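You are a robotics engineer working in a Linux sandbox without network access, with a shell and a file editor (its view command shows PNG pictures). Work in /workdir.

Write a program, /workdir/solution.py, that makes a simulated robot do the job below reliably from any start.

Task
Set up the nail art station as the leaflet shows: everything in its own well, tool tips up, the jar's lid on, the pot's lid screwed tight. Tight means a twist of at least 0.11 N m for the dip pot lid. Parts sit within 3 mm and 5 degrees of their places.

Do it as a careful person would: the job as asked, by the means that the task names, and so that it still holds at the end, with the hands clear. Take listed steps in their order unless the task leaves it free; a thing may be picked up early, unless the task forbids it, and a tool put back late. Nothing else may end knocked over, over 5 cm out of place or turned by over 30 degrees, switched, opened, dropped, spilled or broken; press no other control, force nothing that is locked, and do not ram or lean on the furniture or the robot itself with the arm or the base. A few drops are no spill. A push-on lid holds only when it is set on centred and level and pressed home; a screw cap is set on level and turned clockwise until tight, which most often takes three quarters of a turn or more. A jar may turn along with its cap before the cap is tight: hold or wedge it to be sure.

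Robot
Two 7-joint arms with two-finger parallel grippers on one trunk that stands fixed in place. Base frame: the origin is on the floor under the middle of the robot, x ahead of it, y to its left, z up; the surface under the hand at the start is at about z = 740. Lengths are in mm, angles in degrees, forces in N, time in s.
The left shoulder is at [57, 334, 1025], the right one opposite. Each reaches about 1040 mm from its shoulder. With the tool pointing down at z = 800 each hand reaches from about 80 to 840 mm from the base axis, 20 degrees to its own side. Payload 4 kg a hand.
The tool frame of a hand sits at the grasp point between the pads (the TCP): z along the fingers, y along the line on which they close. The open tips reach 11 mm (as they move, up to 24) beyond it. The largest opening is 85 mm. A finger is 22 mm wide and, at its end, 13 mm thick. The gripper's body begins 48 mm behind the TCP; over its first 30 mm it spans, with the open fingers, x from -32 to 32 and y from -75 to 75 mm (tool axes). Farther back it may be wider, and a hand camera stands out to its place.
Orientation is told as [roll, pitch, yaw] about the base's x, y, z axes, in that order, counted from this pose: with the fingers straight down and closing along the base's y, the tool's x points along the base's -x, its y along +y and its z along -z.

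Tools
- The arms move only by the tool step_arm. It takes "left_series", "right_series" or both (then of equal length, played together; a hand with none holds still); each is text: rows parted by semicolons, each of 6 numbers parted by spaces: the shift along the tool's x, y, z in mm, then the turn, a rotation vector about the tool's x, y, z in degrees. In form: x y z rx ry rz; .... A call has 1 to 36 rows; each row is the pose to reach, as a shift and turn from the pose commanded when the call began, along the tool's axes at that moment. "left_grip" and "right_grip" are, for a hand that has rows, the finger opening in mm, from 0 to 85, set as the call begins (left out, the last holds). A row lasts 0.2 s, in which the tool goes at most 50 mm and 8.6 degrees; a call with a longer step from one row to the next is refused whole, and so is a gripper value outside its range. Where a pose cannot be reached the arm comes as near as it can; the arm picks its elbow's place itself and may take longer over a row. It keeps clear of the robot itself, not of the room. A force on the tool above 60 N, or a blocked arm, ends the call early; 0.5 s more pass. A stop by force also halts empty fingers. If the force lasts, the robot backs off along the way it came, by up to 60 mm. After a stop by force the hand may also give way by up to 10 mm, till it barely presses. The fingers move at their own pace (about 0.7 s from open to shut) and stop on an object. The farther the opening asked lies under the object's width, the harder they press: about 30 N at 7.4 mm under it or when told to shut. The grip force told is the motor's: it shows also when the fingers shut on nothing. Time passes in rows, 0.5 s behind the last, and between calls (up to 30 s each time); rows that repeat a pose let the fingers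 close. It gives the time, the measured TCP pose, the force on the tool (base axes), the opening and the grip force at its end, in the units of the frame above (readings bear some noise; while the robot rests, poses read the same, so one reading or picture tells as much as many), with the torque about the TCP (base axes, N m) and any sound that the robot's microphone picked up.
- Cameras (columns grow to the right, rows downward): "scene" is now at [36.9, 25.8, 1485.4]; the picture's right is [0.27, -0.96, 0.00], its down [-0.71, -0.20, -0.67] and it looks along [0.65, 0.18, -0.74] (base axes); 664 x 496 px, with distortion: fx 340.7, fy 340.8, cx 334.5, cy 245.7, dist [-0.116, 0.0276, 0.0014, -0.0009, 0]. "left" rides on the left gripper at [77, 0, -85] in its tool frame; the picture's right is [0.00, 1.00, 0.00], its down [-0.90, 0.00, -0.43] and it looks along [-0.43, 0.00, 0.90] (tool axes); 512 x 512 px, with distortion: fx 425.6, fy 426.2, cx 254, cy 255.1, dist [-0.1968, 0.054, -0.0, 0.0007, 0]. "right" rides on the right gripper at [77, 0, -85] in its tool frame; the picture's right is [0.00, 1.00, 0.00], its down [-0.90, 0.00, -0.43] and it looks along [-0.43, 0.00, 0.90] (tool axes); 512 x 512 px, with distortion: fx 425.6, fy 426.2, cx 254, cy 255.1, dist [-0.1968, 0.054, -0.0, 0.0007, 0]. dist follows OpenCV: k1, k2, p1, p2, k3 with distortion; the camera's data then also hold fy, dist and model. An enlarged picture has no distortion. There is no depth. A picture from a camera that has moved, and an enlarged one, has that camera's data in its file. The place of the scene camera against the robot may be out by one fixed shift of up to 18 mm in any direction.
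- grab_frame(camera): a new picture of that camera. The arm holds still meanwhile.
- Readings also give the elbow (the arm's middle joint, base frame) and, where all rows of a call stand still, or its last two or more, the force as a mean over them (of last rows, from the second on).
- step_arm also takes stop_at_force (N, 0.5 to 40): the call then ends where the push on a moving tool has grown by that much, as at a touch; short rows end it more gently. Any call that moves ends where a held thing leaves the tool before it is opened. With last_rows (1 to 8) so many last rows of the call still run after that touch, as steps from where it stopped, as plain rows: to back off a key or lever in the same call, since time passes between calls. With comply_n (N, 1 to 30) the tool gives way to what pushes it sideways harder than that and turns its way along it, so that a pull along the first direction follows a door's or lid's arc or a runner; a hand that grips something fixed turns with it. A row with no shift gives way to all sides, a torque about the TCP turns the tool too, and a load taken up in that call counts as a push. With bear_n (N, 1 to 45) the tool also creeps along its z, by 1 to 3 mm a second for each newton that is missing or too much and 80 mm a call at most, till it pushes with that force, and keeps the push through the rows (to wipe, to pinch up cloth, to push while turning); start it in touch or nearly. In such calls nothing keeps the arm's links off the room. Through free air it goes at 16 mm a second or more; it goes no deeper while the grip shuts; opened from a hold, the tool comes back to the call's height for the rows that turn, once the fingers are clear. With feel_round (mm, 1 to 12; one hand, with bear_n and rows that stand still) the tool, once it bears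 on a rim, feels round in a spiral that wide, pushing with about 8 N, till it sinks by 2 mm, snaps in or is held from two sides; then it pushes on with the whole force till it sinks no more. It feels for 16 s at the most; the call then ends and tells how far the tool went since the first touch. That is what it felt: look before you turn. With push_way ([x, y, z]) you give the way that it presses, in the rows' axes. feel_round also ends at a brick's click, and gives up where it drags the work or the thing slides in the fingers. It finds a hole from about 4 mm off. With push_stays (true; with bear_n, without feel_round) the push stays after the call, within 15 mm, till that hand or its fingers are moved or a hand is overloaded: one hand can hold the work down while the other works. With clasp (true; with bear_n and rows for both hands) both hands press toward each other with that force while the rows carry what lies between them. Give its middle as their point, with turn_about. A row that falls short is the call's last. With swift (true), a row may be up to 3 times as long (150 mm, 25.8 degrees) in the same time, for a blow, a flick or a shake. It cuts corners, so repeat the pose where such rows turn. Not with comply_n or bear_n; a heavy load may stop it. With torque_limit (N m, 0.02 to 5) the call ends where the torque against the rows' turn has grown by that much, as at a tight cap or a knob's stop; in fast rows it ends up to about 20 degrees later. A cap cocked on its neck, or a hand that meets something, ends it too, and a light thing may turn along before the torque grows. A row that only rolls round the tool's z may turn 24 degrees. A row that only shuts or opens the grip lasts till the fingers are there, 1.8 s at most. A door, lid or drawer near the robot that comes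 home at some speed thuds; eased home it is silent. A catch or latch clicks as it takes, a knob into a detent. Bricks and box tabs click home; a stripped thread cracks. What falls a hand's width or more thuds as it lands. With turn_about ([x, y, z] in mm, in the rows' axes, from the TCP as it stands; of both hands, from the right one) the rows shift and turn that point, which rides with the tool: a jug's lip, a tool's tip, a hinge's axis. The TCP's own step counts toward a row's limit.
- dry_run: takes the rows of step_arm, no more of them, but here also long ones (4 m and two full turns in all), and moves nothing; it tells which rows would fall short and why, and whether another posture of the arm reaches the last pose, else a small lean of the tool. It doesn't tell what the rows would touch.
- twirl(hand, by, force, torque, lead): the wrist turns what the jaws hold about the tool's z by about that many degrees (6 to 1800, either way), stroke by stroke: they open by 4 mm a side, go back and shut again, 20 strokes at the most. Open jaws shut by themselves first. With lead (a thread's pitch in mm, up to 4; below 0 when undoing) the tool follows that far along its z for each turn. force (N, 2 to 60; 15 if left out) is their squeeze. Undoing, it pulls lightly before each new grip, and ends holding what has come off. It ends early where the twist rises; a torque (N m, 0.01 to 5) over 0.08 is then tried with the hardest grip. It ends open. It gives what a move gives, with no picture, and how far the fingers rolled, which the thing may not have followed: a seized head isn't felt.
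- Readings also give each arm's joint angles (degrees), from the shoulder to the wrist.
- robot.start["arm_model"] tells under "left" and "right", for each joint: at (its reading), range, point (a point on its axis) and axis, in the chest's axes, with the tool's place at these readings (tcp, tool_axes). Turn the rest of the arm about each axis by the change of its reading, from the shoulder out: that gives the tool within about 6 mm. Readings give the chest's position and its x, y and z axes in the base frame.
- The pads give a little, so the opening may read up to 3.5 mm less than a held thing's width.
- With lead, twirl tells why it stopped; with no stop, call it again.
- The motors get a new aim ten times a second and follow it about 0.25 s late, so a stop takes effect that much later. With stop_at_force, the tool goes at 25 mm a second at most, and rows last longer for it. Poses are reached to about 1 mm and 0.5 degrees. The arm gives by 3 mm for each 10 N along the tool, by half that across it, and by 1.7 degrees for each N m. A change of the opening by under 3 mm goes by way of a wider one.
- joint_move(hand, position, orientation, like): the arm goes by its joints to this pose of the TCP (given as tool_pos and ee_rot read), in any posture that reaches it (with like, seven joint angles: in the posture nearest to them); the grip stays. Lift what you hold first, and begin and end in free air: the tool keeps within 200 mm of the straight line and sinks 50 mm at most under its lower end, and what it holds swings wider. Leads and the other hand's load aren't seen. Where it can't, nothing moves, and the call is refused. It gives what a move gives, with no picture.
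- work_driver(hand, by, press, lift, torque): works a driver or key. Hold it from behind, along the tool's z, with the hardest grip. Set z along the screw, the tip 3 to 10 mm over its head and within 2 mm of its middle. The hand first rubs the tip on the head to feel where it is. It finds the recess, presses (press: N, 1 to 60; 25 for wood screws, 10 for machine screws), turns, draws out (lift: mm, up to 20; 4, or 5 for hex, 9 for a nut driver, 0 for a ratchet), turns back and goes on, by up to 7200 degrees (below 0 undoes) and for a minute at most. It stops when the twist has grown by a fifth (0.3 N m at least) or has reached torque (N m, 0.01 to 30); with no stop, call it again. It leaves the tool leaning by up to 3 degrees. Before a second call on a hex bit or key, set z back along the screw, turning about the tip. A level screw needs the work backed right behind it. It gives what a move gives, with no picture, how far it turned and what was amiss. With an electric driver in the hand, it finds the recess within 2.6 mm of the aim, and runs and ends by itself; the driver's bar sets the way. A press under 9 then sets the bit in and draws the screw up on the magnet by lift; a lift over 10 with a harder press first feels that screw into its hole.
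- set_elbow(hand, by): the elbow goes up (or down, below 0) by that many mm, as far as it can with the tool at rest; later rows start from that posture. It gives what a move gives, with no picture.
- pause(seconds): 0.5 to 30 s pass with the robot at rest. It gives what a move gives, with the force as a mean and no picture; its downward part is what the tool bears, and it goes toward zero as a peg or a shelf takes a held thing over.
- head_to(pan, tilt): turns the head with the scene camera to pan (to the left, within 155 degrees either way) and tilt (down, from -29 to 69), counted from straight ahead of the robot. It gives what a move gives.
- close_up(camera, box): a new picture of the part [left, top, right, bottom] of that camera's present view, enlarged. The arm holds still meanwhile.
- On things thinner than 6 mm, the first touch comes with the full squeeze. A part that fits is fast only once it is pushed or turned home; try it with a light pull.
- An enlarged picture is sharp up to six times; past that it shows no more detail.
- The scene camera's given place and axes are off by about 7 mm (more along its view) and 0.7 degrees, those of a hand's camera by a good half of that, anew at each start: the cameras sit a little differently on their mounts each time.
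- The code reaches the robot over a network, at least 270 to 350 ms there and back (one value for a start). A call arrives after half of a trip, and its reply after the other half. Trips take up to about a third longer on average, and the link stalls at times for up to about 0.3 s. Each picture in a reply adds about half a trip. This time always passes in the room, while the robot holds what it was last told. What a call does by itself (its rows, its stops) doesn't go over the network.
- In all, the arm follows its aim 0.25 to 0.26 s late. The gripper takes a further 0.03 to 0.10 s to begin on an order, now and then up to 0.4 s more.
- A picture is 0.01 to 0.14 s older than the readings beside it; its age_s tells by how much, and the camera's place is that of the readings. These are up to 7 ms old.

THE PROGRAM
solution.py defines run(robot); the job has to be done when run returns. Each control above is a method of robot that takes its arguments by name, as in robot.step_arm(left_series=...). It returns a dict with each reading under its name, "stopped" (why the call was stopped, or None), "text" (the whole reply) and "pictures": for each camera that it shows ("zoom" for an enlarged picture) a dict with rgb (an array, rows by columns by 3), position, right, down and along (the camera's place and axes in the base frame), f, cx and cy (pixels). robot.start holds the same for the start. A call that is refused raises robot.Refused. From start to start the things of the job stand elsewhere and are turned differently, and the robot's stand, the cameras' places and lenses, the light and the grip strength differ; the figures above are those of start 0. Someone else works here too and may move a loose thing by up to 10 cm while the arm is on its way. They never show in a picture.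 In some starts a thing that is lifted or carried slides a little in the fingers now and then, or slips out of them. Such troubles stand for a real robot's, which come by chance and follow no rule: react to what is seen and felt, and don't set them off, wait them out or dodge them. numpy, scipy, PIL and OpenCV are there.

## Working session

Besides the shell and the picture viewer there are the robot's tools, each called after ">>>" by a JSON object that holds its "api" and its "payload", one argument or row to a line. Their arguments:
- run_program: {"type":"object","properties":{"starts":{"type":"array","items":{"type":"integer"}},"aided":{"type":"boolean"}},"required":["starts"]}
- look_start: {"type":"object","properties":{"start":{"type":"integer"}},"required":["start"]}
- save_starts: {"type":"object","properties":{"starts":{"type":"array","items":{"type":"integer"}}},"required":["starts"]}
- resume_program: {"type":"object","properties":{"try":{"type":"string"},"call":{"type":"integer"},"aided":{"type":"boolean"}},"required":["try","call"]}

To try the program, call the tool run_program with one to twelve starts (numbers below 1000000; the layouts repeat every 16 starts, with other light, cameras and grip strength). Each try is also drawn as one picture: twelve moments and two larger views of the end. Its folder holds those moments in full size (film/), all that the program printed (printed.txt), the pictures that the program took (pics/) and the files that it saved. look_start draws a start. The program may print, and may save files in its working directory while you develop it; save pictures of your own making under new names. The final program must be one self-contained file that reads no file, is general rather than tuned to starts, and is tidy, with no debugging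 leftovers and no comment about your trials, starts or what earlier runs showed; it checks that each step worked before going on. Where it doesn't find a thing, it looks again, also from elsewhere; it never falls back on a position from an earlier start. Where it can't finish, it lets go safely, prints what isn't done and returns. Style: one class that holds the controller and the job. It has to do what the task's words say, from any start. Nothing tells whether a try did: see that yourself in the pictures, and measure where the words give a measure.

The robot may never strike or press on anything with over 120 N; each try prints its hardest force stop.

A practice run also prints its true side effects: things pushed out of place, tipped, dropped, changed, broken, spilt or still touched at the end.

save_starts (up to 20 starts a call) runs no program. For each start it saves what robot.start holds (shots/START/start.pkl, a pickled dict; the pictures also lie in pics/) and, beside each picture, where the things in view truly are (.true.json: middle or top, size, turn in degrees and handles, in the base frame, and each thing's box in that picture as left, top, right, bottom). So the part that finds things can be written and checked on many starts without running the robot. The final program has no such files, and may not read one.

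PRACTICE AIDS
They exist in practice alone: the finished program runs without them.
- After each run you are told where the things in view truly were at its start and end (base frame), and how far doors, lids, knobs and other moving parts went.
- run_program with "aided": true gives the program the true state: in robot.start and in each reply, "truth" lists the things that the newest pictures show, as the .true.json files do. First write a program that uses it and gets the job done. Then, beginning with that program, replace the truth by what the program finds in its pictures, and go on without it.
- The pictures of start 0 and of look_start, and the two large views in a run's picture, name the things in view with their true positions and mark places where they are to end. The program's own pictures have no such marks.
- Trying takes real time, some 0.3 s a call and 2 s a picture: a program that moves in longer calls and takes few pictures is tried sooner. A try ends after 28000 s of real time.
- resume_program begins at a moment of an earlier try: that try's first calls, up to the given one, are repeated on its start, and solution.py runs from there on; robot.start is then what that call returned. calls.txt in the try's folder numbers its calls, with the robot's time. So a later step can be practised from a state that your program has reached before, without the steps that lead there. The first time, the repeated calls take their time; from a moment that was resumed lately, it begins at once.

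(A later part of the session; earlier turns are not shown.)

```bash
cd /workdir/dev; sed -n 331,620p p5_robot.py
```

```text
                       for pose in search(view, ORGANISER, attitudes, last[:3, 3] + grid(45, 3) + height * UP, keep=2)]
            fits += [refine_level([view], ORGANISER, pose, blockers, 10, rise) for pose in [last, *guesses]]
        fit = max(fits, key=lambda fit: fit.support)
        if fit.support < 0.5:
            raise Setback("the organiser is not where it was")
        return fit.pose

    def calibrate(self, hand):
        """Finds how a camera sits on its hand, from views of the organiser from all round."""
        middle = apply(self.organiser, [0, 0, TOP])
        towards = self.shoulders[hand] - middle
        point, sights = middle + 40 * towards * [1, 1, 0] / norm(towards), []
        stations = ((-110, 250, 120), (-45, 300, 60), (0, 260, 30), (45, 230, 150), (110, 270, 110))
        for view in self.views_round(hand, point, stations):
            with suppress(Setback):
                fit = refine_freely([view], ORGANISER, self.sight_organiser(view, rise=10), reach=3, tilt=2)
                sights.append((self.tool(hand), inv(view.pose) @ fit.pose))
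        if len(sights) < 3:
            raise Setback("the organiser cannot be seen from enough sides")
        guess = shift(*self.organiser[:2, 3], self.desk) @ turn(z=bearing(self.organiser[:, 0]))

        def placed(unknowns):
            return shift(*unknowns[6:9]) @ guess @ turn(z=unknowns[9])

        def errors(unknowns):
            return np.concatenate([vector_of(inv(placed(unknowns)) @ tool @ MOUNT @ step(unknowns[:6]) @ seen)
                                   * [1, 1, 1, 3, 3, 3] for tool, seen in sights])

        spread, unknowns = [6, 6, 8, 0.7, 0.7, 0.7, 50, 50, 0.7, 5], np.zeros(10)
        for scale in (20, 4, 1, 0.4):
            unknowns = solve(errors, 1.0, unknowns, spread, scale)
        if np.sort(abs(errors(unknowns)))[-3] > 2.5:
            raise Setback("the views of the organiser disagree")
        self.mounts[hand], self.organiser = MOUNT @ step(unknowns[:6]), placed(unknowns)

    def get_ready(self):
        views = self.survey()
        seen = self.organiser = self.find_organiser(views)
        self.ground = desk_spots(views, self.desk)
        self.find_leaflets(views)
        heights = []
        for hand in SIDES:
            self.calibrate(hand)
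            heights.append(self.organiser[2, 3])
        self.desk = self.organiser[2, 3] = np.mean(heights)
        error = self.organiser @ inv(refine_freely(views, ORGANISER, seen, tilt=0.3).pose)
        self.scene_error = error @ self.scene_error
        for view in views:
            view.pose = error @ view.pose
        self.find_leaflets(views)
        self.find_parts(views)
        tools = [self.places[name] for name in TOOLS if name in self.places]
        if tools:
            x, y, _ = np.mean([apply(pose, [0, 0, 55]) for pose in tools], axis=0)
            self.rest = shift(x, y, self.desk) @ turn(z=bearing(tools[0][:, 2]))
        self.ground = desk_spots(views, self.desk)

    def lose(self, name, pose):
        self.places.pop(name, None)
        self.seated.discard(name)
        self.last_seen[name] = pose

    def sight(self, view, name):
        """Finds a part in a hand camera's picture, where it last was or near by; tells how far off."""
        model, last, blockers = self.models[name], self.places[name], self.blockers(name)
        rise = 5 if name in TOOLS else 0.01
        fit = refine_level([view], model, last, blockers, rise=rise)
        for reach in (20, 140):
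            if fit.score < SEEN + 0.15:
                area = around(apply(last, model.solids[0].middle), reach + 60 * (name in TOOLS))
                fit = best_of([fit, self.find([view], name, area)])
        if fit.score < SEEN:
            self.lose(name, last)
            self.mirages.append((name, last))
            raise Setback("it is not where it was")
        self.places[name] = fit.pose
        return norm((fit.pose - last)[:3, 3])

    def sight_neighbours(self, view, name):
        """Brings the places of the loose parts round a part up to date."""
        for other, pose in list(self.places.items()):
            if other == name or other in self.seated or norm((pose - self.places[name])[:2, 3]) > 200:
                continue
            model, blockers = self.models[other], self.blockers(other)
            fit = refine_level([view], model, pose, blockers, reach=7)
            if fit.score < 0.25 and shown_share(view, model, pose, blockers) > 0.6:
                fit = self.find([view], other, around(apply(pose, model.solids[0].middle), 170))
            if fit.score > SEEN + 0.1:
                self.places[other] = fit.pose

    def read_turn(self, view, name):
        """Finds which way the saucer's dots or the open pot's labels face."""
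        marked = name == "saucer" or name == "pot" and "pot lid" not in self.seated
        if marked and tilt_of(self.places[name]) < 3:
            by = (dots_turn if name == "saucer" else slit_turn)(view, self.places[name])
            if by is None:
                raise Setback("it cannot be seen which way it faces")
            self.places[name] = self.places[name] @ turn(z=by)

    def sight_load(self, hand, view):
        """Finds how a part sits in the fingers, which it may have slid in."""
        name, inside, width = self.held[hand]
        model, tool, blockers = self.models[name], self.tool(hand), self.blockers(name)
        pads = shift(z=fingertip(width) - 10)

        def fit_from(first, spread, reach):
            return refine([view], model, lambda u: tool @ pads @ step(first + u) @ inv(pads) @ inside,
                          spread, reach, blockers)

        give = 0.3 if name in TOOLS else 3.0        # the pads clamp a tool all along their length
        fit = fit_from(np.zeros(6), [0.8, 0.5, 0.8, 0.3, max(give / 2, 0.3), 1], 2.0)
        slides = [(out, 0) for out in (0, 5, 10, 15)] + [(2, swing) for swing in (9, -9) if name not in TOOLS]
        slid = max((fit_from(np.array([0, 0, out, 0, swing, 0]), [give, 0.5, 3, 0.3, give * 1.6, 1], 3.0)
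                    for out, swing in slides), key=lambda fit: fit.support)
        if slid.support > fit.support + 0.12:
            fit = slid
        if fit.support > 0.35:
            self.held[hand] = name, inv(tool) @ fit.pose, width

    # ------------------------------------------------------------------------------ planning

    def cost_of(self, hand, pose, width, points, clear=3.0):
        """How awkward and cramped a pose near the desk is, and the way up from it."""
        shoulder = self.shoulders[hand]
        cost = strain(shoulder, pose) + 0.3 * strain(shoulder, shift(z=85) @ pose)
        if cost == np.inf:
            return cost
        room = gap(self.bodies(width), pose, points)
        return cost + 3 * max(14 - room, 0) if room > clear else np.inf

    def grasp_at(self, name, pose, yaw, lean):
        """A grasp on a part at this pose, and how far it is drawn back to keep the fingertips off what is under it."""
        model, grasp = self.models[name], grasp_on(name, yaw, lean)
        pads = self.bodies(model.girth if abs(lean) > STEEP else model.width)[:2]
        tips = apply(pose @ grasp, np.vstack([pad.corners for pad in pads]))
        room = min(tips[:, 2].min() - self.desk, gap(ORGANISER.solids, self.organiser, tips))
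        back = max(1.5 - room, 0) / abs((pose @ grasp)[2, 2])
        return grasp @ shift(z=-back), back

    def settings(self, hand, name, grasp, target, points, known=None):
        """The cheapest way to set a part down with this grasp: its cost, and the part's turn."""
        known = {} if known is None else known
        options = []
        for by in range(0, 360, self.models[name].period or 15):
            pose = target @ turn(z=by) @ grasp
            key = (hand, *np.round(pose[:3].ravel(), 2))
            if key not in known:
                known[key] = self.cost_of(hand, pose, self.models[name].width + 10, points, clear=1.0)
            options.append((known[key], by))
        return min(options)

    def pickings(self, name, pose):
        """The ways to pick a part up at this pose, the cheapest first."""
        model, points, ways = self.models[name], self.obstacles(name), []
        for yaw, lean in product(range(0, 360, 90 if model.square else 15), range(-165, 166, 15)):
            attitude = pose @ grasp_on(name, yaw, lean)
            slant = 180 - tilt_of(attitude)
            if slant > 47 or abs(attitude[2, 1]) > (0.72 if model.square else 0.14):
                continue
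            grasp, back = self.grasp_at(name, pose, yaw, lean)
            width = model.girth if abs(lean) > STEEP else model.width
            for hand in SIDES:
                if back > 6.5 or strain(self.shoulders[hand], self.lookout(pose @ grasp)) == np.inf:
                    continue
                cost, more = min((self.cost_of(hand, pose @ grasp, width + more, points, more / 7) + extra, more)
                                 for more, extra in ((20, 0), (8, 30)))
                change = vector_of(inv(self.tool(hand)) @ pose @ grasp)
                cost += slant * (1 + (abs(lean) > STEEP)) + back + norm(change[3:]) / 40 + norm(change[:3]) / 150
                if cost < np.inf:
                    ways.append(SimpleNamespace(hand=hand, yaw=yaw, lean=lean, grasp=grasp, back=back, cost=cost,
                                                width=width, opening=width + more, direct=False))
        return sorted(ways, key=lambda way: way.cost)

    def plan(self, name, pose):
        """The best way to take a part from this pose to its place without setting it down, or None."""
        if name not in TOOLS and tilt_of(pose) > 3:
            return None
        target, points, known, best = self.target(name), self.obstacles(name), {}, None
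        for way in self.pickings(name, pose):
            if best and way.cost > best.cost:
                break
            if abs(way.lean) > STEEP:
                way.cost += self.settings(OTHER[way.hand], name, grasp_on(name, 0), target, points, known)[0]
            elif name in LIDS and (way.lean or way.back):
                continue
            else:
                way.cost += self.settings(way.hand, name, way.grasp, target, points, known)[0]
            if way.cost < (best.cost if best else np.inf):
                best, way.direct = way, True
        return best

    def choose(self, name):
        """How to pick a part up: for its place if that can be done, and else to set it down somewhere better."""
        pose = self.places[name]
        way = self.plan(name, pose) or next(iter(self.pickings(name, pose)), None)
        if way is None:
            self.lose(name, pose)
            self.mirages.append((name, pose))
            raise Setback("no hand can get hold of it")
        return way

    def free_spots(self, name):
        """Spots on the desk with room for a part, the roomiest near the middle first."""
        points, spots = self.obstacles(), self.ground
        room = cKDTree(points[:, :2]).query(spots[:, :2])[0] - (70 if name in TOOLS else self.models[name].radius + 18)
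        order = np.argsort(norm(spots[:, :2] - [440, 0], axis=1) - 4 * np.minimum(room, 30))
        return spots[order][room[order] > 0]

    def restings(self, hand):
        """Poses on the desk in which a hand can leave what it holds: upright if it may, and a tool on its side."""
        name, inside, width = self.held[hand]
        model, points = self.models[name], self.obstacles()
        tilts = {lean: tilt_of(hand_pose([0, 0, 0], 0, lean) @ inside) for lean in range(-70, STEEP + 6)}
        for wanted in (90,) if name in TOOLS else (0, 90, 180):
            lean = min(tilts, key=lambda lean: abs(tilts[lean] - wanted))
            if abs(tilts[lean] - wanted) > (25 if name in TOOLS else 6):
                continue
            for spot in self.free_spots(name)[:60]:
                options = []
                for yaw in range(0, 360, 30):
                    pose = hand_pose([0, 0, 0], yaw, lean) @ inside
                    corners = apply(pose, model.corners)
                    pose = shift(*(spot - [*corners[:, :2].mean(0), corners[:, 2].min()])) @ pose
                    options.append((self.cost_of(hand, pose @ inv(inside), width + 20, points), pose))
                options.sort(key=lambda option: option[0])
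                yield from (pose for cost, pose in options[:3] if cost < 50)

    # ------------------------------------------------------------------------------ handling

    def lookout(self, pose):
        """The pose from which a hand looks at what it is about to grip, or has let go of."""
        return pose @ shift(z=-100)

    def pick(self, name):
        """Finds a part, grips it, and tells how."""
        if name not in self.places:
            self.seek(name)
        model, way = self.models[name], self.choose(name)
        self.reach_out(way.hand, self.lookout(self.places[name] @ way.grasp), way.opening)
        view = self.look(way.hand)
        self.sight(view, name)
        self.sight_neighbours(view, name)
        self.read_turn(view, name)
        way = self.choose(name)
        hand, goal = way.hand, self.places[name] @ way.grasp
        clear = shift(z=apply(inv(way.grasp), model.corners)[:, 2].min() - fingertip(way.width) - 14)
        self.reach_out(hand, self.lookout(goal), way.opening)
        self.settle(hand, goal @ clear, within=2.0)
        if self.sight(self.look(hand), name) > 5:
            raise Setback("it was moved")
        goal = self.places[name] @ self.grasp_at(name, self.places[name], way.yaw, way.lean)[0]
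        self.settle(hand, goal @ clear, within=1.5)
        if self.feel(hand, goal, force=5, pace=5):
            raise Setback("the fingers met something on their way")
        fit = refine_level([self.look(hand)], model, self.places[name], self.blockers(name), reach=2.5)
        if fit.support < 0.35:
            raise Setback("it is not between the fingers")
        self.close(hand, name, fit.pose, way.width)
        return way

    def close(self, hand, name, pose, width):
        """Shuts the fingers on a part at this pose; they centre it between them."""
        self.grip(hand, 0)
        if not -4.5 < self.width(hand) - width < 3:
            raise Setback("the fingers did not close on it properly")
        inside = inv(self.tool(hand)) @ pose
        gripped = apply(inside, [0, 0, apply(inv(inside), [0, 0, fingertip(width) - 8])[2]])
        aligned = turn(*np.degrees(np.cross(inside[:3, 2], inside[:3, 2] * [1, 0, 1])))
        inside = shift(*gripped * [1, 0, 1]) @ aligned @ shift(*-gripped) @ inside
        self.held[hand] = name, inside, self.width(hand)
        self.places.pop(name, None)

    def release(self, hand):
        """Opens the fingers as far as there is room, and draws them back."""
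        self.places[self.held[hand][0]] = self.load(hand)
        name, _, width = self.held.pop(hand)
        points = self.obstacles(name)
        more = next((by for by in (24, 17) if gap(self.bodies(width + by), self.tool(hand), points) > 4), 10)
        self.grip(hand, width + more)
        self.withdraw(hand)

    def withdraw(self, hand):
        self.move(hand, self.lookout(self.tool(hand)), pace=25)

    def set_down(self, hand, pose):
        """Sets a held part down on the desk."""
        self.reach_out(hand, shift(z=85) @ pose @ inv(self.held[hand][1]))
        self.sight_load(hand, self.look(hand))
        goal = pose @ inv(self.held[hand][1])
        self.settle(hand, shift(z=80) @ goal, within=3.0)
```

```bash
cd /workdir/dev; sed -n 621,860p p5_robot.py; cat tail.py; cat v.py drop.py
```

```text
        if not self.feel(hand, shift(z=5) @ goal, force=3, pace=5):
            self.feel(hand, shift(z=-8) @ goal, force=2.5, pace=1)
        self.release(hand)

    def put_aside(self, hand):
        """Sets a held part down on a free spot, from which it can go on to its place if there is one."""
        name, poses = self.held[hand][0], list(islice(self.restings(hand), 90))
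        if not poses:
            raise Setback("there is no room to set it down")
        pose = next((pose for pose in poses if self.plan(name, pose)), poses[0])
        self.set_down(hand, pose)
        if abs(wrap(tilt_of(pose), 90)) > 6:
            self.lose(name, pose)

    def hand_over(self, giver):
        """Passes a part that is held round its waist to the other hand, which takes it by its upper end.

        The two hands close at right angles, so that between them they centre it both ways.
        """
        taker, side = OTHER[giver], SIDES[giver]
        name, inside, _ = self.held[giver]
        model, way, lean = self.models[name], np.sign(inside[0, 2]), (180 - tilt_of(inside)) / 2
        meeting = [450, 70 * side, self.desk + 225]
        self.reach_out(giver, hand_pose(meeting, 90 * side * way, -min(lean, 46) * way))
        self.settle(giver, hand_pose(meeting, 90 * side * way, -lean * way), within=3.0)
        self.sight_load(giver, self.look(giver))
        pose = self.load(giver)
        across = bearing(np.cross(self.tool(giver)[:3, 1], pose[:3, 2]) @ pose[:3, :3])
        goal = min((pose @ grasp_on(name, across + yaw) for yaw in (90, -90)),
                   key=lambda goal: strain(self.shoulders[taker], goal))
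        self.travel(taker, goal @ shift(z=model.tips - model.height - 50), grip=min(model.width + 26, 72))
        self.settle(taker, goal @ shift(z=model.tips - model.height - 10), within=1.5)
        if self.feel(taker, goal, force=5, pace=5):
            raise Setback("the hands met")
        self.settle(taker, goal, within=0.9)
        self.close(taker, name, self.load(giver), model.width)
        del self.held[giver]
        self.grip(giver, model.girth + 24)
        self.move(giver, self.tool(giver) @ shift(z=-80), pace=25)
        self.park(giver)
        return taker

    def follow(self, organiser):
        """Takes note of the organiser's new pose; what stands in it has gone along."""
        for name in self.seated & set(self.places):
            self.places[name] = organiser @ inv(self.organiser) @ self.places[name]
        self.organiser = organiser

    def line_up(self, hand, rim):
        """Holds a part over its place and looks at both; gives the part's pose in that place."""
        name = self.held[hand][0]
        for _ in range(3):
            cost, by = self.settings(hand, name, inv(self.held[hand][1]), self.target(name), self.obstacles())
            if cost == np.inf:
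                raise Setback("it cannot be set in its place as it is held")
            over = shift(z=rim + (65 if name in LIDS else 45)) @ self.target(name) @ turn(z=by)
            self.reach_out(hand, over @ inv(self.held[hand][1]))
            view = self.look(hand)
            self.sight_load(hand, view)
            try:
                self.follow(self.sight_organiser(view))
            except Setback:
                self.resurvey()
                continue
            if norm((self.target(name) - self.load(hand))[:2, 3]) < 12:
                if name in LIDS:
                    self.sight_vessel(view, LIDS[name][0])
                return self.target(name) @ turn(z=by)
        raise Setback("it could not be lined up with its place")

    def sight_vessel(self, view, name):
        fit = refine_level([view], self.models[name], self.places[name], self.blockers(name), 2.5, rise=0.5)
        if fit.support < 0.4:
            raise Setback(f"the {name} was not seen")
        self.places[name] = fit.pose

    def lower(self, hand, place, rim, seat):
        """Lowers a held part gently until it touches; tells how far over its place it is then."""
        goal = place @ inv(self.held[hand][1])
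        if self.load(hand)[2, 3] - place[2, 3] > rim + 12:
            self.settle(hand, shift(z=rim + 30) @ goal, within=4.0)
            if self.feel(hand, shift(z=rim + 3) @ goal, force=4, pace=5):
                return self.load(hand)[2, 3] - place[2, 3]
        self.settle(hand, shift(z=rim + 3) @ goal, within=0.7)
        heights = [rim + 2]
        while heights[-1] > seat - 4:
            heights.append(heights[-1] - (3.5 if seat + 5 < heights[-1] < rim - 3 else 0.8))
        start = shift(z=goal[2, 3] - self.tool(hand)[2, 3]) @ self.tool(hand)
        self.play(hand, [shift(z=height) @ start for height in heights], stop_at_force=2.5)
        return self.load(hand)[2, 3] - place[2, 3]

    def insert(self, hand, rim, seat=0.0):
        """Finds a held part's way in: over its place, it rests at seat when it is in, and at rim if not."""
        for reach, count in ((0, 2), (1.2, 4), (2.2, 7), (1.2, 4)):
            place = self.line_up(hand, rim)
            for index in range(count + 1):
                nudge = apply(turn(z=360 * index / count), [reach * (index > 0), 0, 0])
                height = self.lower(hand, shift(*nudge) @ place, rim, seat)
                if height < (rim + seat) / 2:
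                    return height
                if height > rim + 2:
                    name, inside, width = self.held[hand]
                    slid = inv(self.tool(hand)) @ shift(z=rim - height) @ self.load(hand)
                    self.held[hand] = name, slid, width
        raise Setback("it did not go in")

    def press(self, hand, force):
        """Pushes a held part down until it bears with this force."""
        self.feel(hand, shift(z=-20) @ self.tool(hand), force=force, pace=1.2)

    def screw(self, hand):
        """Sets the pot's lid on its thread and turns it until the twist is well over what counts as tight."""
        self.insert(hand, rim=8.4, seat=4.6)
        self.play(hand, [self.tool(hand)] * 5, bear_n=6)
        self.places["pot lid"] = self.load(hand)
        del self.held[hand]
        stopped = self.call("twirl", hand=hand, by=1000, force=30, torque=TIGHT, lead=PITCH)
        rolled = self.readings["fingers rolled"]
        tight = "torque asked for" in (stopped or "") and rolled > 250
        if tight:
            self.models["pot"] = CLOSED_POT
            self.seated.add("pot lid")
            del self.places["pot lid"]
        else:
            self.call("twirl", hand=hand, by=-min(rolled + 90, 720), force=40, lead=-PITCH)
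        self.grip(hand, self.models["pot lid"].width + 22)
        self.withdraw(hand)
        if not tight:
            raise Setback("it did not screw down tight")

    # ------------------------------------------------------------------------------- the job

    def in_place(self, views, name):
        """Whether the pictures show a part in its place, however it is turned."""
        model, target = self.models[name], self.target(name)
        yaw, blockers = bearing((inv(target) @ self.places[name])[:, 0]), self.blockers(name)
        fit = max((refine_level(views, model, target @ turn(z=yaw + by), blockers, reach=3, rise=0.5)
                   for by in ((0, -6, 6) if model.square else (0,))), key=lambda fit: fit.support)
        if fit.support > 0.4 and norm((fit.pose - target)[:2, 3]) < 3:
            self.places[name] = fit.pose
            return True
        return False

    def askew(self, name, pose):
        """By how much a part at this pose is turned from how the leaflet shows it."""
        period = self.models[name].period
        return wrap(bearing((inv(self.target(name)) @ pose)[:, 0]), period) if period else 0.0

    def check(self, hand, name):
        """Looks whether a part sits in its place."""
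        view = self.look(hand)
        self.follow(self.sight_organiser(view))
        if not self.in_place([view], name):
            self.seated.discard(name)
            raise Setback(f"the {name} does not sit in its place")
        self.seated.add(name)
        self.read_turn(view, name)

    def true_up(self, name):
        """Turns a part in its well so that it faces as in the leaflet."""
        hand = self.pick(name).hand
        turned = self.load(hand) @ turn(z=-self.askew(name, self.load(hand)))
        self.move(hand, turned @ inv(self.held[hand][1]))
        self.release(hand)
        self.check(hand, name)

    def put_away(self, name):
        """Takes a part from where it is to its place."""
        way = self.pick(name)
        hand = way.hand
        if abs(way.lean) > STEEP and (way.direct or name not in TOOLS):
            hand = self.hand_over(hand)
        if not way.direct:
            self.put_aside(hand)
            return
        if name == "pot lid":
            self.screw(hand)
            self.check(hand, "pot")
            return
        height = self.insert(hand, 7 if name in LIDS else WELLS[name][3])
        if name == "jar lid" or height > 2:
            self.press(hand, 20 if name == "jar lid" else 9)
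        self.release(hand)
        self.check(hand, name)

    def recover(self):
        """Frees the hands after a setback: what they hold is set down, and they go up."""
        for hand in list(self.held):
            if self.slipped(hand):
                self.lose(self.held[hand][0], self.load(hand))
                del self.held[hand]
        together = norm((self.tool("left") - self.tool("right"))[:3, 3]) < 150
        for hand in SIDES:
            if hand not in self.held and (together or self.tool(hand)[2, 3] < self.desk + 120):
                self.grip(hand, self.width(hand) + 12)
                self.withdraw(hand)
        for hand in list(self.held):
            self.put_aside(hand)

    def attempt(self, action, *arguments):
        """Tries a step once, with free hands; tells whether it worked."""
        try:
            self.recover()
            action(*arguments)
            return True
        except Setback as setback:
            self.report(arguments, setback)
            return False

    def report(self, arguments, setback):
        print(*arguments, setback)

    def undone(self):
        """The parts that are not yet as the leaflet shows them, in its order."""
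        return [name for name in PARTS
                if name not in self.seated or name in self.places and abs(self.askew(name, self.places[name])) > 2.5]

    def work(self):
        tries = dict.fromkeys(PARTS, 0)
        while True:
            ready = [name for name in self.undone()
                     if tries[name] < TRIES and (name not in LIDS or LIDS[name][0] in self.seated)]
            if not ready:
                return
            tries[ready[0]] += 1
            self.attempt(self.true_up if ready[0] in self.seated else self.put_away, ready[0])

    def run(self):
        if any(self.attempt(self.get_ready) for _ in range(3)):
            self.work()
        for hand in SIDES:
            any(self.attempt(self.park, hand) for _ in range(3))
        print("not done:", self.undone())


def run(robot):
    Station(robot).run()


# ---- development only
import time, pickle, traceback, os
NAMES={'wipes jar':'jar','dip pot':'pot','wipes jar lid':'jar lid','dip pot lid':'pot lid','mixing saucer':'saucer','cocoa polish bottle':'cocoa','jade polish bottle':'jade','ivory polish bottle':'ivory','amber polish bottle':'amber','flat brush':'flat brush','striping brush':'striping brush','marbling tool':'marbling tool','desk organiser':'organiser'}
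def _f(v):
    if isinstance(v,np.ndarray) and v.shape==(4,4): return str(np.round(v[:3,3],1).tolist())+'@%.1f'%bearing(v[:,0] if v[2,2]>.7 else v[:,2])+('' if v[2,2]>.9999 else '/%.1f'%np.degrees(np.arccos(np.clip(v[2,2],-1,1))))
    if isinstance(v,np.ndarray): return str(np.round(v,1).tolist())
    if isinstance(v,(float,np.floating)): return '%.2f'%v
    return str(v)
class Spy:
    def __init__(s,robot): s._r=robot; s.start=robot.start; s.Refused=robot.Refused; s.n=0; s.truth={}; s.on=None
    def __getattr__(s,k):
        f=getattr(s._r,k)
        def g(**a):
            s.n+=1; r=f(**a)
            for t in r.get('truth') or []:
                if t['name'] in NAMES: s.truth[NAMES[t['name']]]=t
            if s.on: s.on(k,a,r)
            return r
        return g
class Dev(Station):
    limit=14
    def __init__(s,robot):
        s.out=open('trace.txt','w'); s.t0=time.time(); s.snaps=[]
        super().__init__(Spy(robot)); s.robot.on=s.on; s.moves=[]
    def on(s,k,a,r):
        if k in('grab_frame','close_up'): return
        h=a.get('hand') or ('left' if 'left_series' in a else 'right')
        o={x:y for x,y in a.items() if 'series' not in x}
        n=len(a.get(h+'_series','').split(';'))
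        s.moves.append((s.robot.n,k,h,a,{x:y for x,y in r.items() if x not in('truth','pictures')}))
        s.out.write('   . %d t%.0f %s %s n%d %s -> %s %s w%.1f F%s M%s j%s %s\n'%(s.robot.n,r.get('t',0),k[:4],h[0],n,o or '',r[h+'_tool_pos'],r[h+'_ee_rot'],r[h+'_width'],r[h+'_contact_force'],r[h+'_moment'],np.round(r[h+'_joint angles']).astype(int).tolist(),(r.get('stopped') or '')[:110]))
        if k=='twirl': s.note('twirl',r.get('fingers rolled'),r['stopped'])
        for x in r:
            if 'sound' in x or 'heard' in x: s.note('SOUND',x,r[x])
    def note(s,*w,**k):
        s.out.write('%d t%.0f r%.0f '%(s.robot.n,s.readings.get('t',0),time.time()-s.t0)+' '.join([_f(x) for x in w]+['%s=%s'%(a,_f(b)) for a,b in k.items()])+'\n'); s.out.flush()
        if w and w[0]=='SETBACK':
            s.sb=getattr(s,'sb',0)+1
            if s.sb<5 and 'dropped' not in w: print(s.robot.n,*[x[:70] for x in w[1:-1]])
            if s.sb>s.limit: raise RuntimeError('too many')
    def err(s,name,pose):
        t=s.robot.truth.get(name)
        if not t or pose is None: return ''
        m=ORGANISER if name=='organiser' else PARTS[name]
        return 'err'+_f(apply(pose,[0,0,t['size'][2]/2])-t['centre'])+' true@%s/%s'%(t['yaw'],t['tilt'])
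    def snap(s,views):
        s.snaps.append(dict(n=s.robot.n,views=[dict(pose=v.pose,blockers=[(b.corners,p,m) for b,p,m in v.blockers]) for v in views],state=pickle.dumps({k:v for k,v in vars(s).items() if k in('readings','mounts','scene_error','desk','organiser','leaflets','rest','ground','places','held','models','seated','mirages','last_seen')}),truth=dict(s.robot.truth)))
    def look(s,hand):
        v=super().look(hand); s.snap([v]); return v
    def survey(s):
        v=super().survey(); s.snap(v); return v
    def calibrate(s,hand):
        super().calibrate(hand); s.note('mount',hand,vector_of(inv(MOUNT)@s.mounts[hand]),s.organiser,s.err('organiser',s.organiser))
    def find_leaflets(s,v):
        super().find_leaflets(v); s.note('leaflets',*s.leaflets)
    def find(s,views,name,*a,**k):
        f=super().find(views,name,*a,**k); s.note('find',name,f.score,f.support,f.pose,s.err(name,f.pose)); return f
    def search_round(s,name,spot):
        r=super().search_round(name,spot); p=s.places.get(name); s.note('round',name,spot,r,p,s.err(name,p) or [s.robot.truth.get(name,{}).get(k) for k in('centre','tilt')]); return r
    def report(s,a,e): s.note('SETBACK',*a,str(e),'@'+'<'.join(f.name for f in traceback.extract_tb(e.__traceback__)[:0:-1]))
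    def lower(s,hand,*a):
        h=super().lower(hand,*a); s.note('lower',s.held[hand][0],h,(s.load(hand)-a[0])[:2,3]); return h
    def in_place(s,views,name):
        r=super().in_place(views,name); p=s.places[name]; s.note('in place',name,r,(p-s.target(name))[:2,3],s.askew(name,p),s.err(name,p)); return r
    def close(s,hand,name,*a):
        super().close(hand,name,*a); s.note('closed',name,s.width(hand),s.err(name,s.load(hand)))
    def sight(s,views,name):
        d=super().sight(views,name); s.note('sight',name,d,s.places[name],s.err(name,s.places[name])); return d
    def sight_load(s,hand,view):
        a=s.held[hand][1]; super().sight_load(hand,view); n=s.held[hand][0]
        s.note('load',n,vector_of(s.held[hand][1])[:3]-a[:3,3],vector_of(s.held[hand][1]@inv(a))[3:],s.err(n,s.load(hand)))
    def choose(s,name):
        w=super().choose(name); s.note('choose',name,w.hand,attitude_of(s.places[name]@w.grasp),cost=w.cost,lean=w.lean,back=w.back,more=w.opening-w.width,direct=w.direct); return w
    def follow(s,o):
        s.note('organiser',vector_of(inv(s.organiser)@o)); super().follow(o)
def run(robot):
    d=Dev(robot)
    try: d.run()
    except Exception: print(traceback.format_exc()[-400:])
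    d.out.close(); pickle.dump(d.snaps,open('snaps.pkl','wb')); pickle.dump(d.moves,open('moves.pkl','wb'))
import pickle,time,json,sys
for f in ('p1_model','p2_parts','p3_vision','p4_hand','p5_robot'):
    exec(compile(open('/workdir/dev/%s.py'%f).read(),'/workdir/dev/%s.py'%f,'exec'))
NAMES={'wipes jar':'jar','dip pot':'pot','wipes jar lid':'jar lid','dip pot lid':'pot lid','mixing saucer':'saucer','cocoa polish bottle':'cocoa','jade polish bottle':'jade','ivory polish bottle':'ivory','amber polish bottle':'amber','flat brush':'flat brush','striping brush':'striping brush','marbling tool':'marbling tool','desk organiser':'organiser'}
def true_poses(truth):
    out={}
    for t in truth:
        n=NAMES.get(t['name'])
        if n is None: continue
        h=t['size'][2]
        if t['tilt']>80 and n in PARTS and n in TOOLS:
            out[n]=shift(*t['centre'])@turn(z=t['yaw']+90)@turn(y=90)@shift(z=-h/2)
        else: out[n]=shift(*t['centre'])@turn(z=t['yaw'])@shift(z=-h/2)
    return out
def draw(img,view,model,pose,col=(0,255,0),blockers=()):
    e=outline(view,model,pose,blockers)
    for p in project(view,apply(pose,e.points)):
        if 0<=p[0]<img.shape[1] and 0<=p[1]<img.shape[0]: img[int(round(min(p[1],img.shape[0]-1))),int(round(min(p[0],img.shape[1]-1)))]=col
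def model_of(n): return ORGANISER if n=='organiser' else PARTS[n]
def mock(s):
    return Station(SimpleNamespace(Refused=KeyError,start=pickle.load(open(f'/workdir/shots/{s%16}/start.pkl','rb'))))
def f_(v):
    return str(np.round(v[:3,3],1).tolist())+'@%.1f'%bearing(v[:,0] if v[2,2]>.7 else v[:,2])

from PIL import Image
import glob
def load_pic(path):
    j=json.load(open(path[:-4]+'.json')); j['rgb']=np.array(Image.open(path).convert('RGB')); return j
def snaps(run):
    all_=pickle.load(open(f'/workdir/runs/{run}/snaps.pkl','rb'))
    files=sorted((f for f in glob.glob(f'/workdir/runs/{run}/pics/*.png') if not f.split('/')[-1].startswith('000')),key=lambda f:int(f.split('/')[-1].split('_')[0]))
    k=len(files)-sum(len(s['views']) for s in all_)
    for s in all_:
        for v in s['views']: v['path']=files[k]; k+=1
    return all_
def restore(run,snap):
    st=mock(int(run.split('start')[1])); vars(st).update(pickle.loads(snap['state']))
    n=snap['n']; k=len(snap['views']); views=[]
    for i,v in enumerate(snap['views']):
        p=v['path']
        view=make_view(load_pic(p),v['pose'],st.bare_desk(v['pose'])); view.blockers=[(solid(None,c),q,m) for c,q,m in v['blockers']]; view.path=p; views.append(view)
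    return st,views


# ---- development only: let go of each part once on the way, to practise finding it again
TRIES=5
class Drop(Dev):
    limit=45
    def __init__(s,robot):
        super().__init__(robot); s.rng=np.random.default_rng(int(abs(robot.start['left_tool_pos'][0]*1000))+SEED); s.dropped=set()
    def drop(s,hand,goal):
        name=s.held[hand][0]; s.dropped.add(name); a=s.tool(hand); u=min(s.rng.uniform(0.15,1.3),1)
        mid=between(a,goal,20)[int(u*20)-1]
        low=apply(mid@s.held[hand][1],s.models[name].corners)[:,2].min()
        mid=shift(*s.rng.normal(0,6,2),max(s.desk+92-low,0))@mid
        mid=shift(*mid[:3,3])@turn(*s.rng.normal(0,TILT,2))@shift(*-mid[:3,3])@mid
        s.reach_out(hand,mid); pose=s.load(hand); w=s.held.pop(hand)[2]
        s.play(hand,[shift(*s.rng.normal(0,8,2))@mid,shift(z=20)@mid],grip=w+30); s.lose(name,pose)
        s.note('DROP',name,pose)
        raise Setback('dropped')
    def line_up(s,hand,rim):
        name=s.held[hand][0]
        if name not in s.dropped:
            cost,by=s.settings(hand,name,inv(s.held[hand][1]),s.target(name),s.obstacles())
            s.drop(hand,shift(z=rim+50)@s.target(name)@turn(z=by)@inv(s.held[hand][1]))
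        return super().line_up(hand,rim)
    def hand_over(s,giver):
        name=s.held[giver][0]
        if name not in s.dropped and s.rng.random()<0.5:
            side=SIDES[giver]; way=np.sign(s.held[giver][1][0,2])
            s.drop(giver,hand_pose([450,70*side,s.desk+225],90*side*way,-45*way))
        return super().hand_over(giver)
SEED,TILT=0,7
def run(robot):
    d=Drop(robot)
    try: d.run()
    except Exception: print(traceback.format_exc()[-400:])
    d.out.close(); pickle.dump(d.snaps,open('snaps.pkl','wb')); pickle.dump(d.moves,open('moves.pkl','wb'))
```

```bash
cd /workdir; ls runs | tail -20; grep -v '^   \.' runs/013_start13/trace.txt | head -50 | cut -c1-220
```

```text
011_start1
011_start2
011_start3
011_start8
012_start10
012_start2
012_start3
012_start4
012_start5
012_start6
012_start7
012_start9
013_start0
013_start1
013_start11
013_start13
013_start15
013_start4
013_start5
013_start7
6 t13 r16 leaflets [881.8, 662.1, 740.0]@-90.1 [823.6, -148.7, 740.0]@-82.9
16 t44 r66 mount left [-1.9, 0.9, 2.6, 0.4, -0.0, -0.1] [536.2, -87.0, 740.0]@-91.9 err[0.2, -0.0, 0.0] true@-92.0/0
27 t69 r89 mount right [-1.9, 2.5, 2.2, -0.1, -0.2, 0.1] [535.9, -87.0, 739.9]@-92.1 err[-0.1, -0.0, -0.1] true@-92.0/0
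27 t69 r91 leaflets [888.9, 651.7, 740.0]@-90.2 [830.3, -137.1, 740.0]@-83.0
27 t69 r97 find jar 0.63 0.76 [711.4, 97.0, 740.0]@0.0 err[-2.6, -1.0, -0.0] true@90.0/0
27 t69 r113 find pot 0.81 0.93 [663.9, 289.8, 740.0]@-3.1 err[1.9, -0.2, -0.0] true@85.0/0
27 t69 r118 find pot lid 0.92 0.94 [703.9, -102.3, 740.0]@0.0 err[-0.1, -0.3, -0.0] true@113.0/0
27 t69 r124 find amber 0.90 0.92 [488.1, -281.9, 740.0]@0.0 err[0.1, 0.1, -0.0] true@4.0/0
27 t69 r135 find jade 0.92 0.95 [635.2, -398.7, 740.0]@-24.7 err[-0.8, -0.7, -0.0] true@-111.0/0
27 t69 r150 find cocoa 0.88 0.88 [487.4, -350.2, 740.0]@-0.0 err[0.4, -0.2, -0.0] true@59.0/0
27 t69 r159 find flat brush 0.78 0.88 [527.6, 239.5, 758.0]@-4.6/90.0 err[2.9, 1.2, -0.0] true@-94.0/90
27 t69 r170 find striping brush 0.63 0.77 [519.0, 158.8, 758.0]@-4.9/90.0 err[-0.2, -0.2, -0.0] true@-94.0/90
27 t69 r184 find marbling tool 0.67 0.78 [522.6, 198.4, 758.0]@-4.7/90.0 err[1.4, -0.1, -0.0] true@-94.0/90
27 t69 r217 find ivory 0.79 0.84 [704.9, -403.2, 740.0]@-16.5 err[-1.1, -0.2, -0.0] true@74.0/0
27 t69 r231 find saucer 0.67 0.73 [678.1, -205.7, 740.0]@0.0 err[-0.9, 0.3, -0.0] true@118.0/0
27 t69 r249 find jar lid 0.73 0.82 [729.1, -14.4, 740.0]@0.0 err[-0.9, -0.4, -0.0] true@54.0/0
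27 t69 r255 choose jar left [165.0, 15.0, 0.0] cost=27.82 lean=-15 back=0.00 more=20 direct=True
30 t106 r271 find jar 0.35 0.36 [715.1, 95.5, 740.0]@0.0 err[1.1, -2.5, -0.0] true@90.0/0
30 t106 r271 find jar 0.36 0.37 [714.3, 95.3, 740.0]@-0.0 err[0.3, -2.7, -0.0] true@90.0/0
30 t106 r271 SETBACK jar it is not where it was @sight<sight<pick<put_away
36 t120 r322 round jar [711.4, 97.0] False None [[714.0, 98.0, 769.0], 0]
41 t150 r342 find jar 0.62 0.77 [711.5, 97.0, 740.0]@0.0 err[-2.5, -1.0, -0.0] true@90.0/0
41 t150 r350 find pot 0.81 0.93 [663.9, 289.8, 740.0]@-3.0 err[1.9, -0.2, -0.0] true@85.0/0
41 t150 r353 find pot lid 0.90 0.94 [703.9, -102.3, 740.0]@0.0 err[-0.1, -0.3, -0.0] true@113.0/0
41 t150 r358 find amber 0.90 0.91 [488.1, -281.9, 740.0]@0.0 err[0.1, 0.1, -0.0] true@4.0/0
41 t150 r364 find jade 0.93 0.95 [635.2, -398.7, 740.0]@-25.0 err[-0.8, -0.7, -0.0] true@-111.0/0
41 t150 r369 find cocoa 0.89 0.88 [487.4, -350.2, 740.0]@-0.0 err[0.4, -0.2, -0.0] true@59.0/0
41 t150 r381 find flat brush 0.81 0.90 [538.0, 244.1, 744.0]@-4.7/90.0 err[13.3, 5.7, -14.0] true@-94.0/90
41 t150 r394 find striping brush 0.64 0.78 [519.3, 158.7, 758.0]@-4.9/90.0 err[0.0, -0.2, -0.0] true@-94.0/90
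41 t150 r409 find marbling tool 0.67 0.78 [522.7, 198.4, 758.0]@-4.7/90.0 err[1.4, -0.1, -0.0] true@-94.0/90
41 t150 r426 find ivory 0.86 0.85 [704.9, -403.2, 740.0]@-16.5 err[-1.1, -0.2, -0.0] true@74.0/0
41 t150 r437 find saucer 0.66 0.73 [678.1, -205.7, 740.0]@-0.0 err[-0.9, 0.3, -0.0] true@118.0/0
41 t150 r450 find jar lid 0.71 0.82 [729.1, -14.4, 740.0]@0.0 err[-0.9, -0.4, -0.0] true@54.0/0
47 t195 r566 round jar [711.4, 97.0] False None [[714.0, 98.0, 769.0], 0]
47 t195 r567 round jar [770.0, 30.0] False None [[714.0, 98.0, 769.0], 0]
53 t231 r611 round jar [770.0, 230.0] False None [[714.0, 98.0, 769.0], 0]
53 t231 r611 SETBACK jar it was not found @seek<pick<put_away
59 t255 r687 round jar [711.4, 97.0] False None [[714.0, 98.0, 769.0], 0]
64 t286 r714 find jar 0.62 0.77 [711.5, 97.0, 740.0]@0.0 err[-2.5, -1.0, -0.0] true@90.0/0
64 t286 r725 find pot 0.81 0.92 [663.9, 289.8, 740.0]@-3.1 err[1.9, -0.2, -0.0] true@85.0/0
64 t286 r731 find pot lid 0.90 0.94 [703.9, -102.3, 740.0]@0.0 err[-0.1, -0.3, -0.0] true@113.0/0
64 t286 r739 find amber 0.90 0.92 [488.1, -281.9, 740.0]@0.0 err[0.1, 0.1, -0.0] true@4.0/0
64 t286 r750 find jade 0.93 0.95 [635.2, -398.7, 740.0]@-24.8 err[-0.8, -0.7, -0.0] true@-111.0/0
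64 t286 r765 find cocoa 0.89 0.88 [487.4, -350.2, 740.0]@-0.0 err[0.4, -0.2, -0.0] true@59.0/0
64 t286 r784 find flat brush 0.81 0.90 [538.0, 244.1, 744.0]@-4.7/90.0 err[13.3, 5.7, -14.0] true@-94.0/90
64 t286 r798 find striping brush 0.64 0.78 [519.2, 158.7, 758.0]@-4.9/90.0 err[-0.1, -0.2, -0.0] true@-94.0/90
64 t286 r813 find marbling tool 0.67 0.77 [522.6, 198.4, 758.0]@-4.7/90.0 err[1.4, -0.1, -0.0] true@-94.0/90
64 t286 r827 find ivory 0.87 0.85 [704.9, -403.2, 740.0]@-16.4 err[-1.1, -0.2, -0.0] true@74.0/0
64 t286 r837 find saucer 0.66 0.73 [678.1, -205.7, 740.0]@-0.0 err[-0.9, 0.3, -0.0] true@118.0/0
64 t286 r843 find jar lid 0.71 0.82 [729.1, -14.4, 740.0]@0.0 err[-0.9, -0.4, -0.0] true@54.0/0
```

```bash
cd /workdir; cat dev/show.py; grep -n 'organiser \[' runs/013_start5/trace.txt | awk '{print}' | cut -c1-150 | head -40; grep -E 'SETBACK|DROP' runs/013_start5/trace.txt | cut -c1-150 | head -50
```

```text
# show.py run n,n,... [name ...]: pictures with model outlines
exec(open('/workdir/dev/v.py').read())
ims=[]
for arg in sys.argv[1:]:
    run,ns=arg.split(':'); ns=[int(n) for n in ns.split(',')]
    for s in snaps(run):
        if s['n'] in ns:
            st,vs=restore(run,s)
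            for v in vs:
                im=load_pic(v.path)['rgb'].copy()
                if st.organiser is not None:
                    draw(im,v,ORGANISER,st.organiser,(0,255,255),st.blockers('organiser'))
                    for n,p in st.places.items(): draw(im,v,PARTS[n],p,(0,255,0),st.blockers(n))
                    for h,(n,*_) in st.held.items(): draw(im,v,PARTS[n],st.load(h),(255,255,0),st.blockers(n))
                cv2.putText(im,'%s:%d'%(run,s['n']),(3,14),0,0.5,(255,255,0),1); c=np.zeros((512,max(512,im.shape[1]),3),np.uint8); c[:im.shape[0],:im.shape[1]]=im[:512]; ims.append(c)
W=max(i.shape[1] for i in ims); ims=[np.pad(i,((0,0),(0,W-i.shape[1]),(0,0))) for i in ims]
k=3 if len(ims)!=4 else 2
while len(ims)%k and len(ims)>k: ims.append(0*ims[0])
Image.fromarray(np.vstack([np.hstack(ims[i:i+k]) for i in range(0,len(ims),k)])).save('/tmp/a.png')
103:94 t244 r435 organiser [-37.4, -26.6, -0.4, 0.0, 0.0, 0.4]
107:97 t255 r446 organiser [-0.5, -0.4, 0.5, 0.0, 0.0, -0.0]
116:105 t271 r460 organiser [0.2, 0.2, 0.2, 0.0, 0.0, 0.0]
183:163 t420 r685 organiser [-0.2, -1.0, -0.3, 0.0, 0.0, 0.0]
193:172 t436 r702 organiser [-0.3, 0.1, 0.3, 0.0, 0.0, -0.1]
259:229 t564 r879 organiser [0.4, 0.6, 0.2, 0.0, 0.0, 0.1]
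275:241 t586 r901 organiser [0.4, 0.0, -0.5, 0.0, 0.0, -0.1]
298:258 t616 r937 organiser [-0.1, 0.2, 0.6, 0.0, 0.0, 0.0]
306:265 t630 r952 organiser [0.1, 1.0, -0.6, 0.0, 0.0, 0.0]
406:352 t966 r1668 organiser [1.1, -1.5, -0.1, 0.0, 0.0, -0.1]
426:368 t989 r1698 organiser [-1.3, -0.1, 0.2, 0.0, 0.0, 0.1]
451:387 t1017 r1736 organiser [0.4, -0.0, -0.2, 0.0, 0.0, 0.0]
491:418 t1062 r1795 organiser [-0.0, 0.5, 0.3, 0.0, 0.0, -0.0]
535:453 t1126 r1892 organiser [0.4, -0.4, -0.5, 0.0, 0.0, -0.0]
557:471 t1150 r1922 organiser [-0.8, -0.4, 0.8, 0.0, 0.0, -0.0]
582:490 t1180 r1955 organiser [0.3, 0.2, -0.3, 0.0, 0.0, 0.0]
618:517 t1220 r1999 organiser [-0.5, -0.0, 0.3, 0.0, 0.0, 0.1]
662:552 t1284 r2079 organiser [1.5, 1.0, -1.0, 0.0, 0.0, -0.2]
677:563 t1301 r2097 organiser [-1.5, -0.4, 0.7, 0.0, 0.0, 0.0]
702:582 t1329 r2124 organiser [0.5, -0.3, -0.7, 0.0, 0.0, 0.1]
743:614 t1376 r2173 organiser [-0.3, -0.2, 0.8, 0.0, 0.0, -0.1]
853:705 t1599 r2515 organiser [0.0, 1.6, -0.5, 0.0, 0.0, 0.1]
861:712 t1612 r2527 organiser [-0.0, -0.1, 0.2, 0.0, 0.0, -0.1]
921:763 t1727 r2691 organiser [-0.2, -0.7, -0.1, 0.0, 0.0, 0.1]
932:772 t1744 r2711 organiser [0.2, 0.8, 0.1, 0.0, 0.0, 0.0]
999:829 t1879 r2964 organiser [0.0, -1.1, -0.3, 0.0, 0.0, 0.0]
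1014:840 t1896 r2988 organiser [0.2, -0.4, -0.1, 0.0, 0.0, 0.0]
1041:861 t1926 r3028 organiser [-0.5, 0.1, -0.1, 0.0, 0.0, 0.0]
1085:896 t1974 r3079 organiser [0.2, -0.0, 0.4, 0.0, 0.0, -0.0]
1131:932 t2036 r3153 organiser [0.0, 0.1, -0.2, 0.0, 0.0, -0.0]
1148:945 t2054 r3178 organiser [-0.2, 0.2, -0.7, 0.0, 0.0, 0.1]
1173:964 t2081 r3213 organiser [0.3, -0.3, 0.6, 0.0, 0.0, -0.1]
1216:998 t2128 r3269 organiser [-0.0, 0.1, 0.5, 0.0, 0.0, 0.0]
1267:1039 t2195 r3351 organiser [-0.5, 0.1, -0.4, 0.0, 0.0, -0.0]
1283:1051 t2212 r3373 organiser [0.1, 0.1, -0.2, 0.0, 0.0, 0.1]
1308:1070 t2240 r3403 organiser [0.3, 0.1, 0.4, 0.0, 0.0, -0.1]
1347:1100 t2284 r3451 organiser [-0.1, -0.4, 0.2, 0.0, 0.0, 0.0]
1561:1303 t3246 r6888 organiser [0.4, 0.5, 0.1, 0.0, 0.0, -0.0]
1568:1309 t3259 r6900 organiser [0.0, -0.1, -0.2, 0.0, 0.0, -0.2]
1720:1446 t3649 r7357 organiser [-0.6, -0.5, -0.1, 0.0, 0.0, 0.2]
42 t130 r287 DROP jar [461.9, 165.2, 831.5]@-23.9/4.9
42 t130 r287 SETBACK jar dropped @drop<line_up<insert<put_away
117 t296 r484 DROP pot [358.2, 290.8, 832.2]@114.8/8.8
117 t296 r484 SETBACK pot dropped @drop<line_up<insert<put_away
185 t464 r732 DROP jar lid [435.9, 92.5, 844.6]@-4.9/11.7
185 t464 r732 SETBACK jar lid dropped @drop<line_up<insert<put_away
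265 t630 r952 SETBACK jar lid the jar lid does not sit in its place @check<put_away
267 t635 r962 SETBACK jar lid it is not where it was @sight<sight<pick<put_away
297 t817 r1488 SETBACK jar lid it was not found @seek<pick<put_away
307 t865 r1531 DROP pot lid [445.1, 109.9, 833.9]@24.8/5.5
307 t865 r1531 SETBACK pot lid dropped @drop<line_up<insert<screw<put_away
434 t1088 r1826 SETBACK pot lid it did not go in @insert<screw<put_away
534 t1248 r2026 SETBACK pot lid it did not go in @insert<screw<put_away
635 t1406 r2204 SETBACK pot lid it did not go in @insert<screw<put_away
655 t1453 r2268 DROP saucer [463.9, -148.4, 829.5]@166.0/11.0
655 t1453 r2268 SETBACK saucer dropped @drop<line_up<insert<put_away
712 t1612 r2528 SETBACK saucer it cannot be seen which way it faces @read_turn<check<put_away
724 t1634 r2559 DROP cocoa [455.5, -72.8, 828.0]@3.1/11.4
724 t1634 r2559 SETBACK cocoa dropped @drop<line_up<insert<put_away
784 t1765 r2731 DROP jade [342.6, -155.2, 829.2]@76.8/4.9
784 t1765 r2731 SETBACK jade dropped @drop<line_up<insert<put_away
912 t1999 r3104 SETBACK jade it did not go in @insert<put_away
1019 t2159 r3301 SETBACK jade it did not go in @insert<put_away
1121 t2315 r3479 SETBACK jade it did not go in @insert<put_away
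1141 t2357 r3524 DROP ivory [330.9, 12.8, 828.0]@168.6/5.4
1141 t2357 r3524 SETBACK ivory dropped @drop<line_up<insert<put_away
1148 t2379 r3776 SETBACK ivory no hand can get hold of it @choose<choose<pick<put_away
1181 t2618 r4915 SETBACK ivory it was not found @seek<pick<put_away
1213 t2853 r6001 SETBACK ivory it was not found @seek<pick<put_away
1245 t3090 r6745 SETBACK ivory it was not found @seek<pick<put_away
1256 t3138 r6770 DROP amber [335.8, -132.1, 830.5]@11.2/6.8
1256 t3138 r6770 SETBACK amber dropped @drop<line_up<insert<put_away
1320 t3287 r6931 DROP flat brush [454.0, 79.1, 914.1]@-0.3/33.4
1320 t3287 r6931 SETBACK flat brush dropped @drop<hand_over<put_away
1326 t3301 r6993 SETBACK flat brush no hand can get hold of it @choose<choose<pick<put_away
1334 t3350 r7022 SETBACK flat brush no hand can get hold of it @choose<choose<pick<put_away
1340 t3369 r7041 SETBACK flat brush no hand can get hold of it @choose<choose<pick<put_away
1346 t3388 r7063 SETBACK flat brush no hand can get hold of it @choose<choose<pick<put_away
1357 t3411 r7083 DROP striping brush [408.7, 26.1, 842.8]@116.8/60.3
1357 t3411 r7083 SETBACK striping brush dropped @drop<hand_over<put_away
1364 t3432 r7118 SETBACK striping brush no hand can get hold of it @choose<choose<pick<put_away
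1370 t3458 r7159 SETBACK striping brush no hand can get hold of it @choose<choose<pick<put_away
1376 t3485 r7183 SETBACK striping brush no hand can get hold of it @choose<choose<pick<put_away
1382 t3509 r7217 SETBACK striping brush no hand can get hold of it @choose<choose<pick<put_away
1407 t3563 r7262 DROP marbling tool [412.4, 35.4, 844.5]@28.6/14.9
1407 t3563 r7262 SETBACK marbling tool dropped @drop<line_up<insert<put_away
1422 t3608 r7310 SETBACK marbling tool the fingers met something on their way @pick<put_away
```

```bash
cd /workdir; python dev/show.py 013_start13:30,32,34,36
```

```text
(no output)
```

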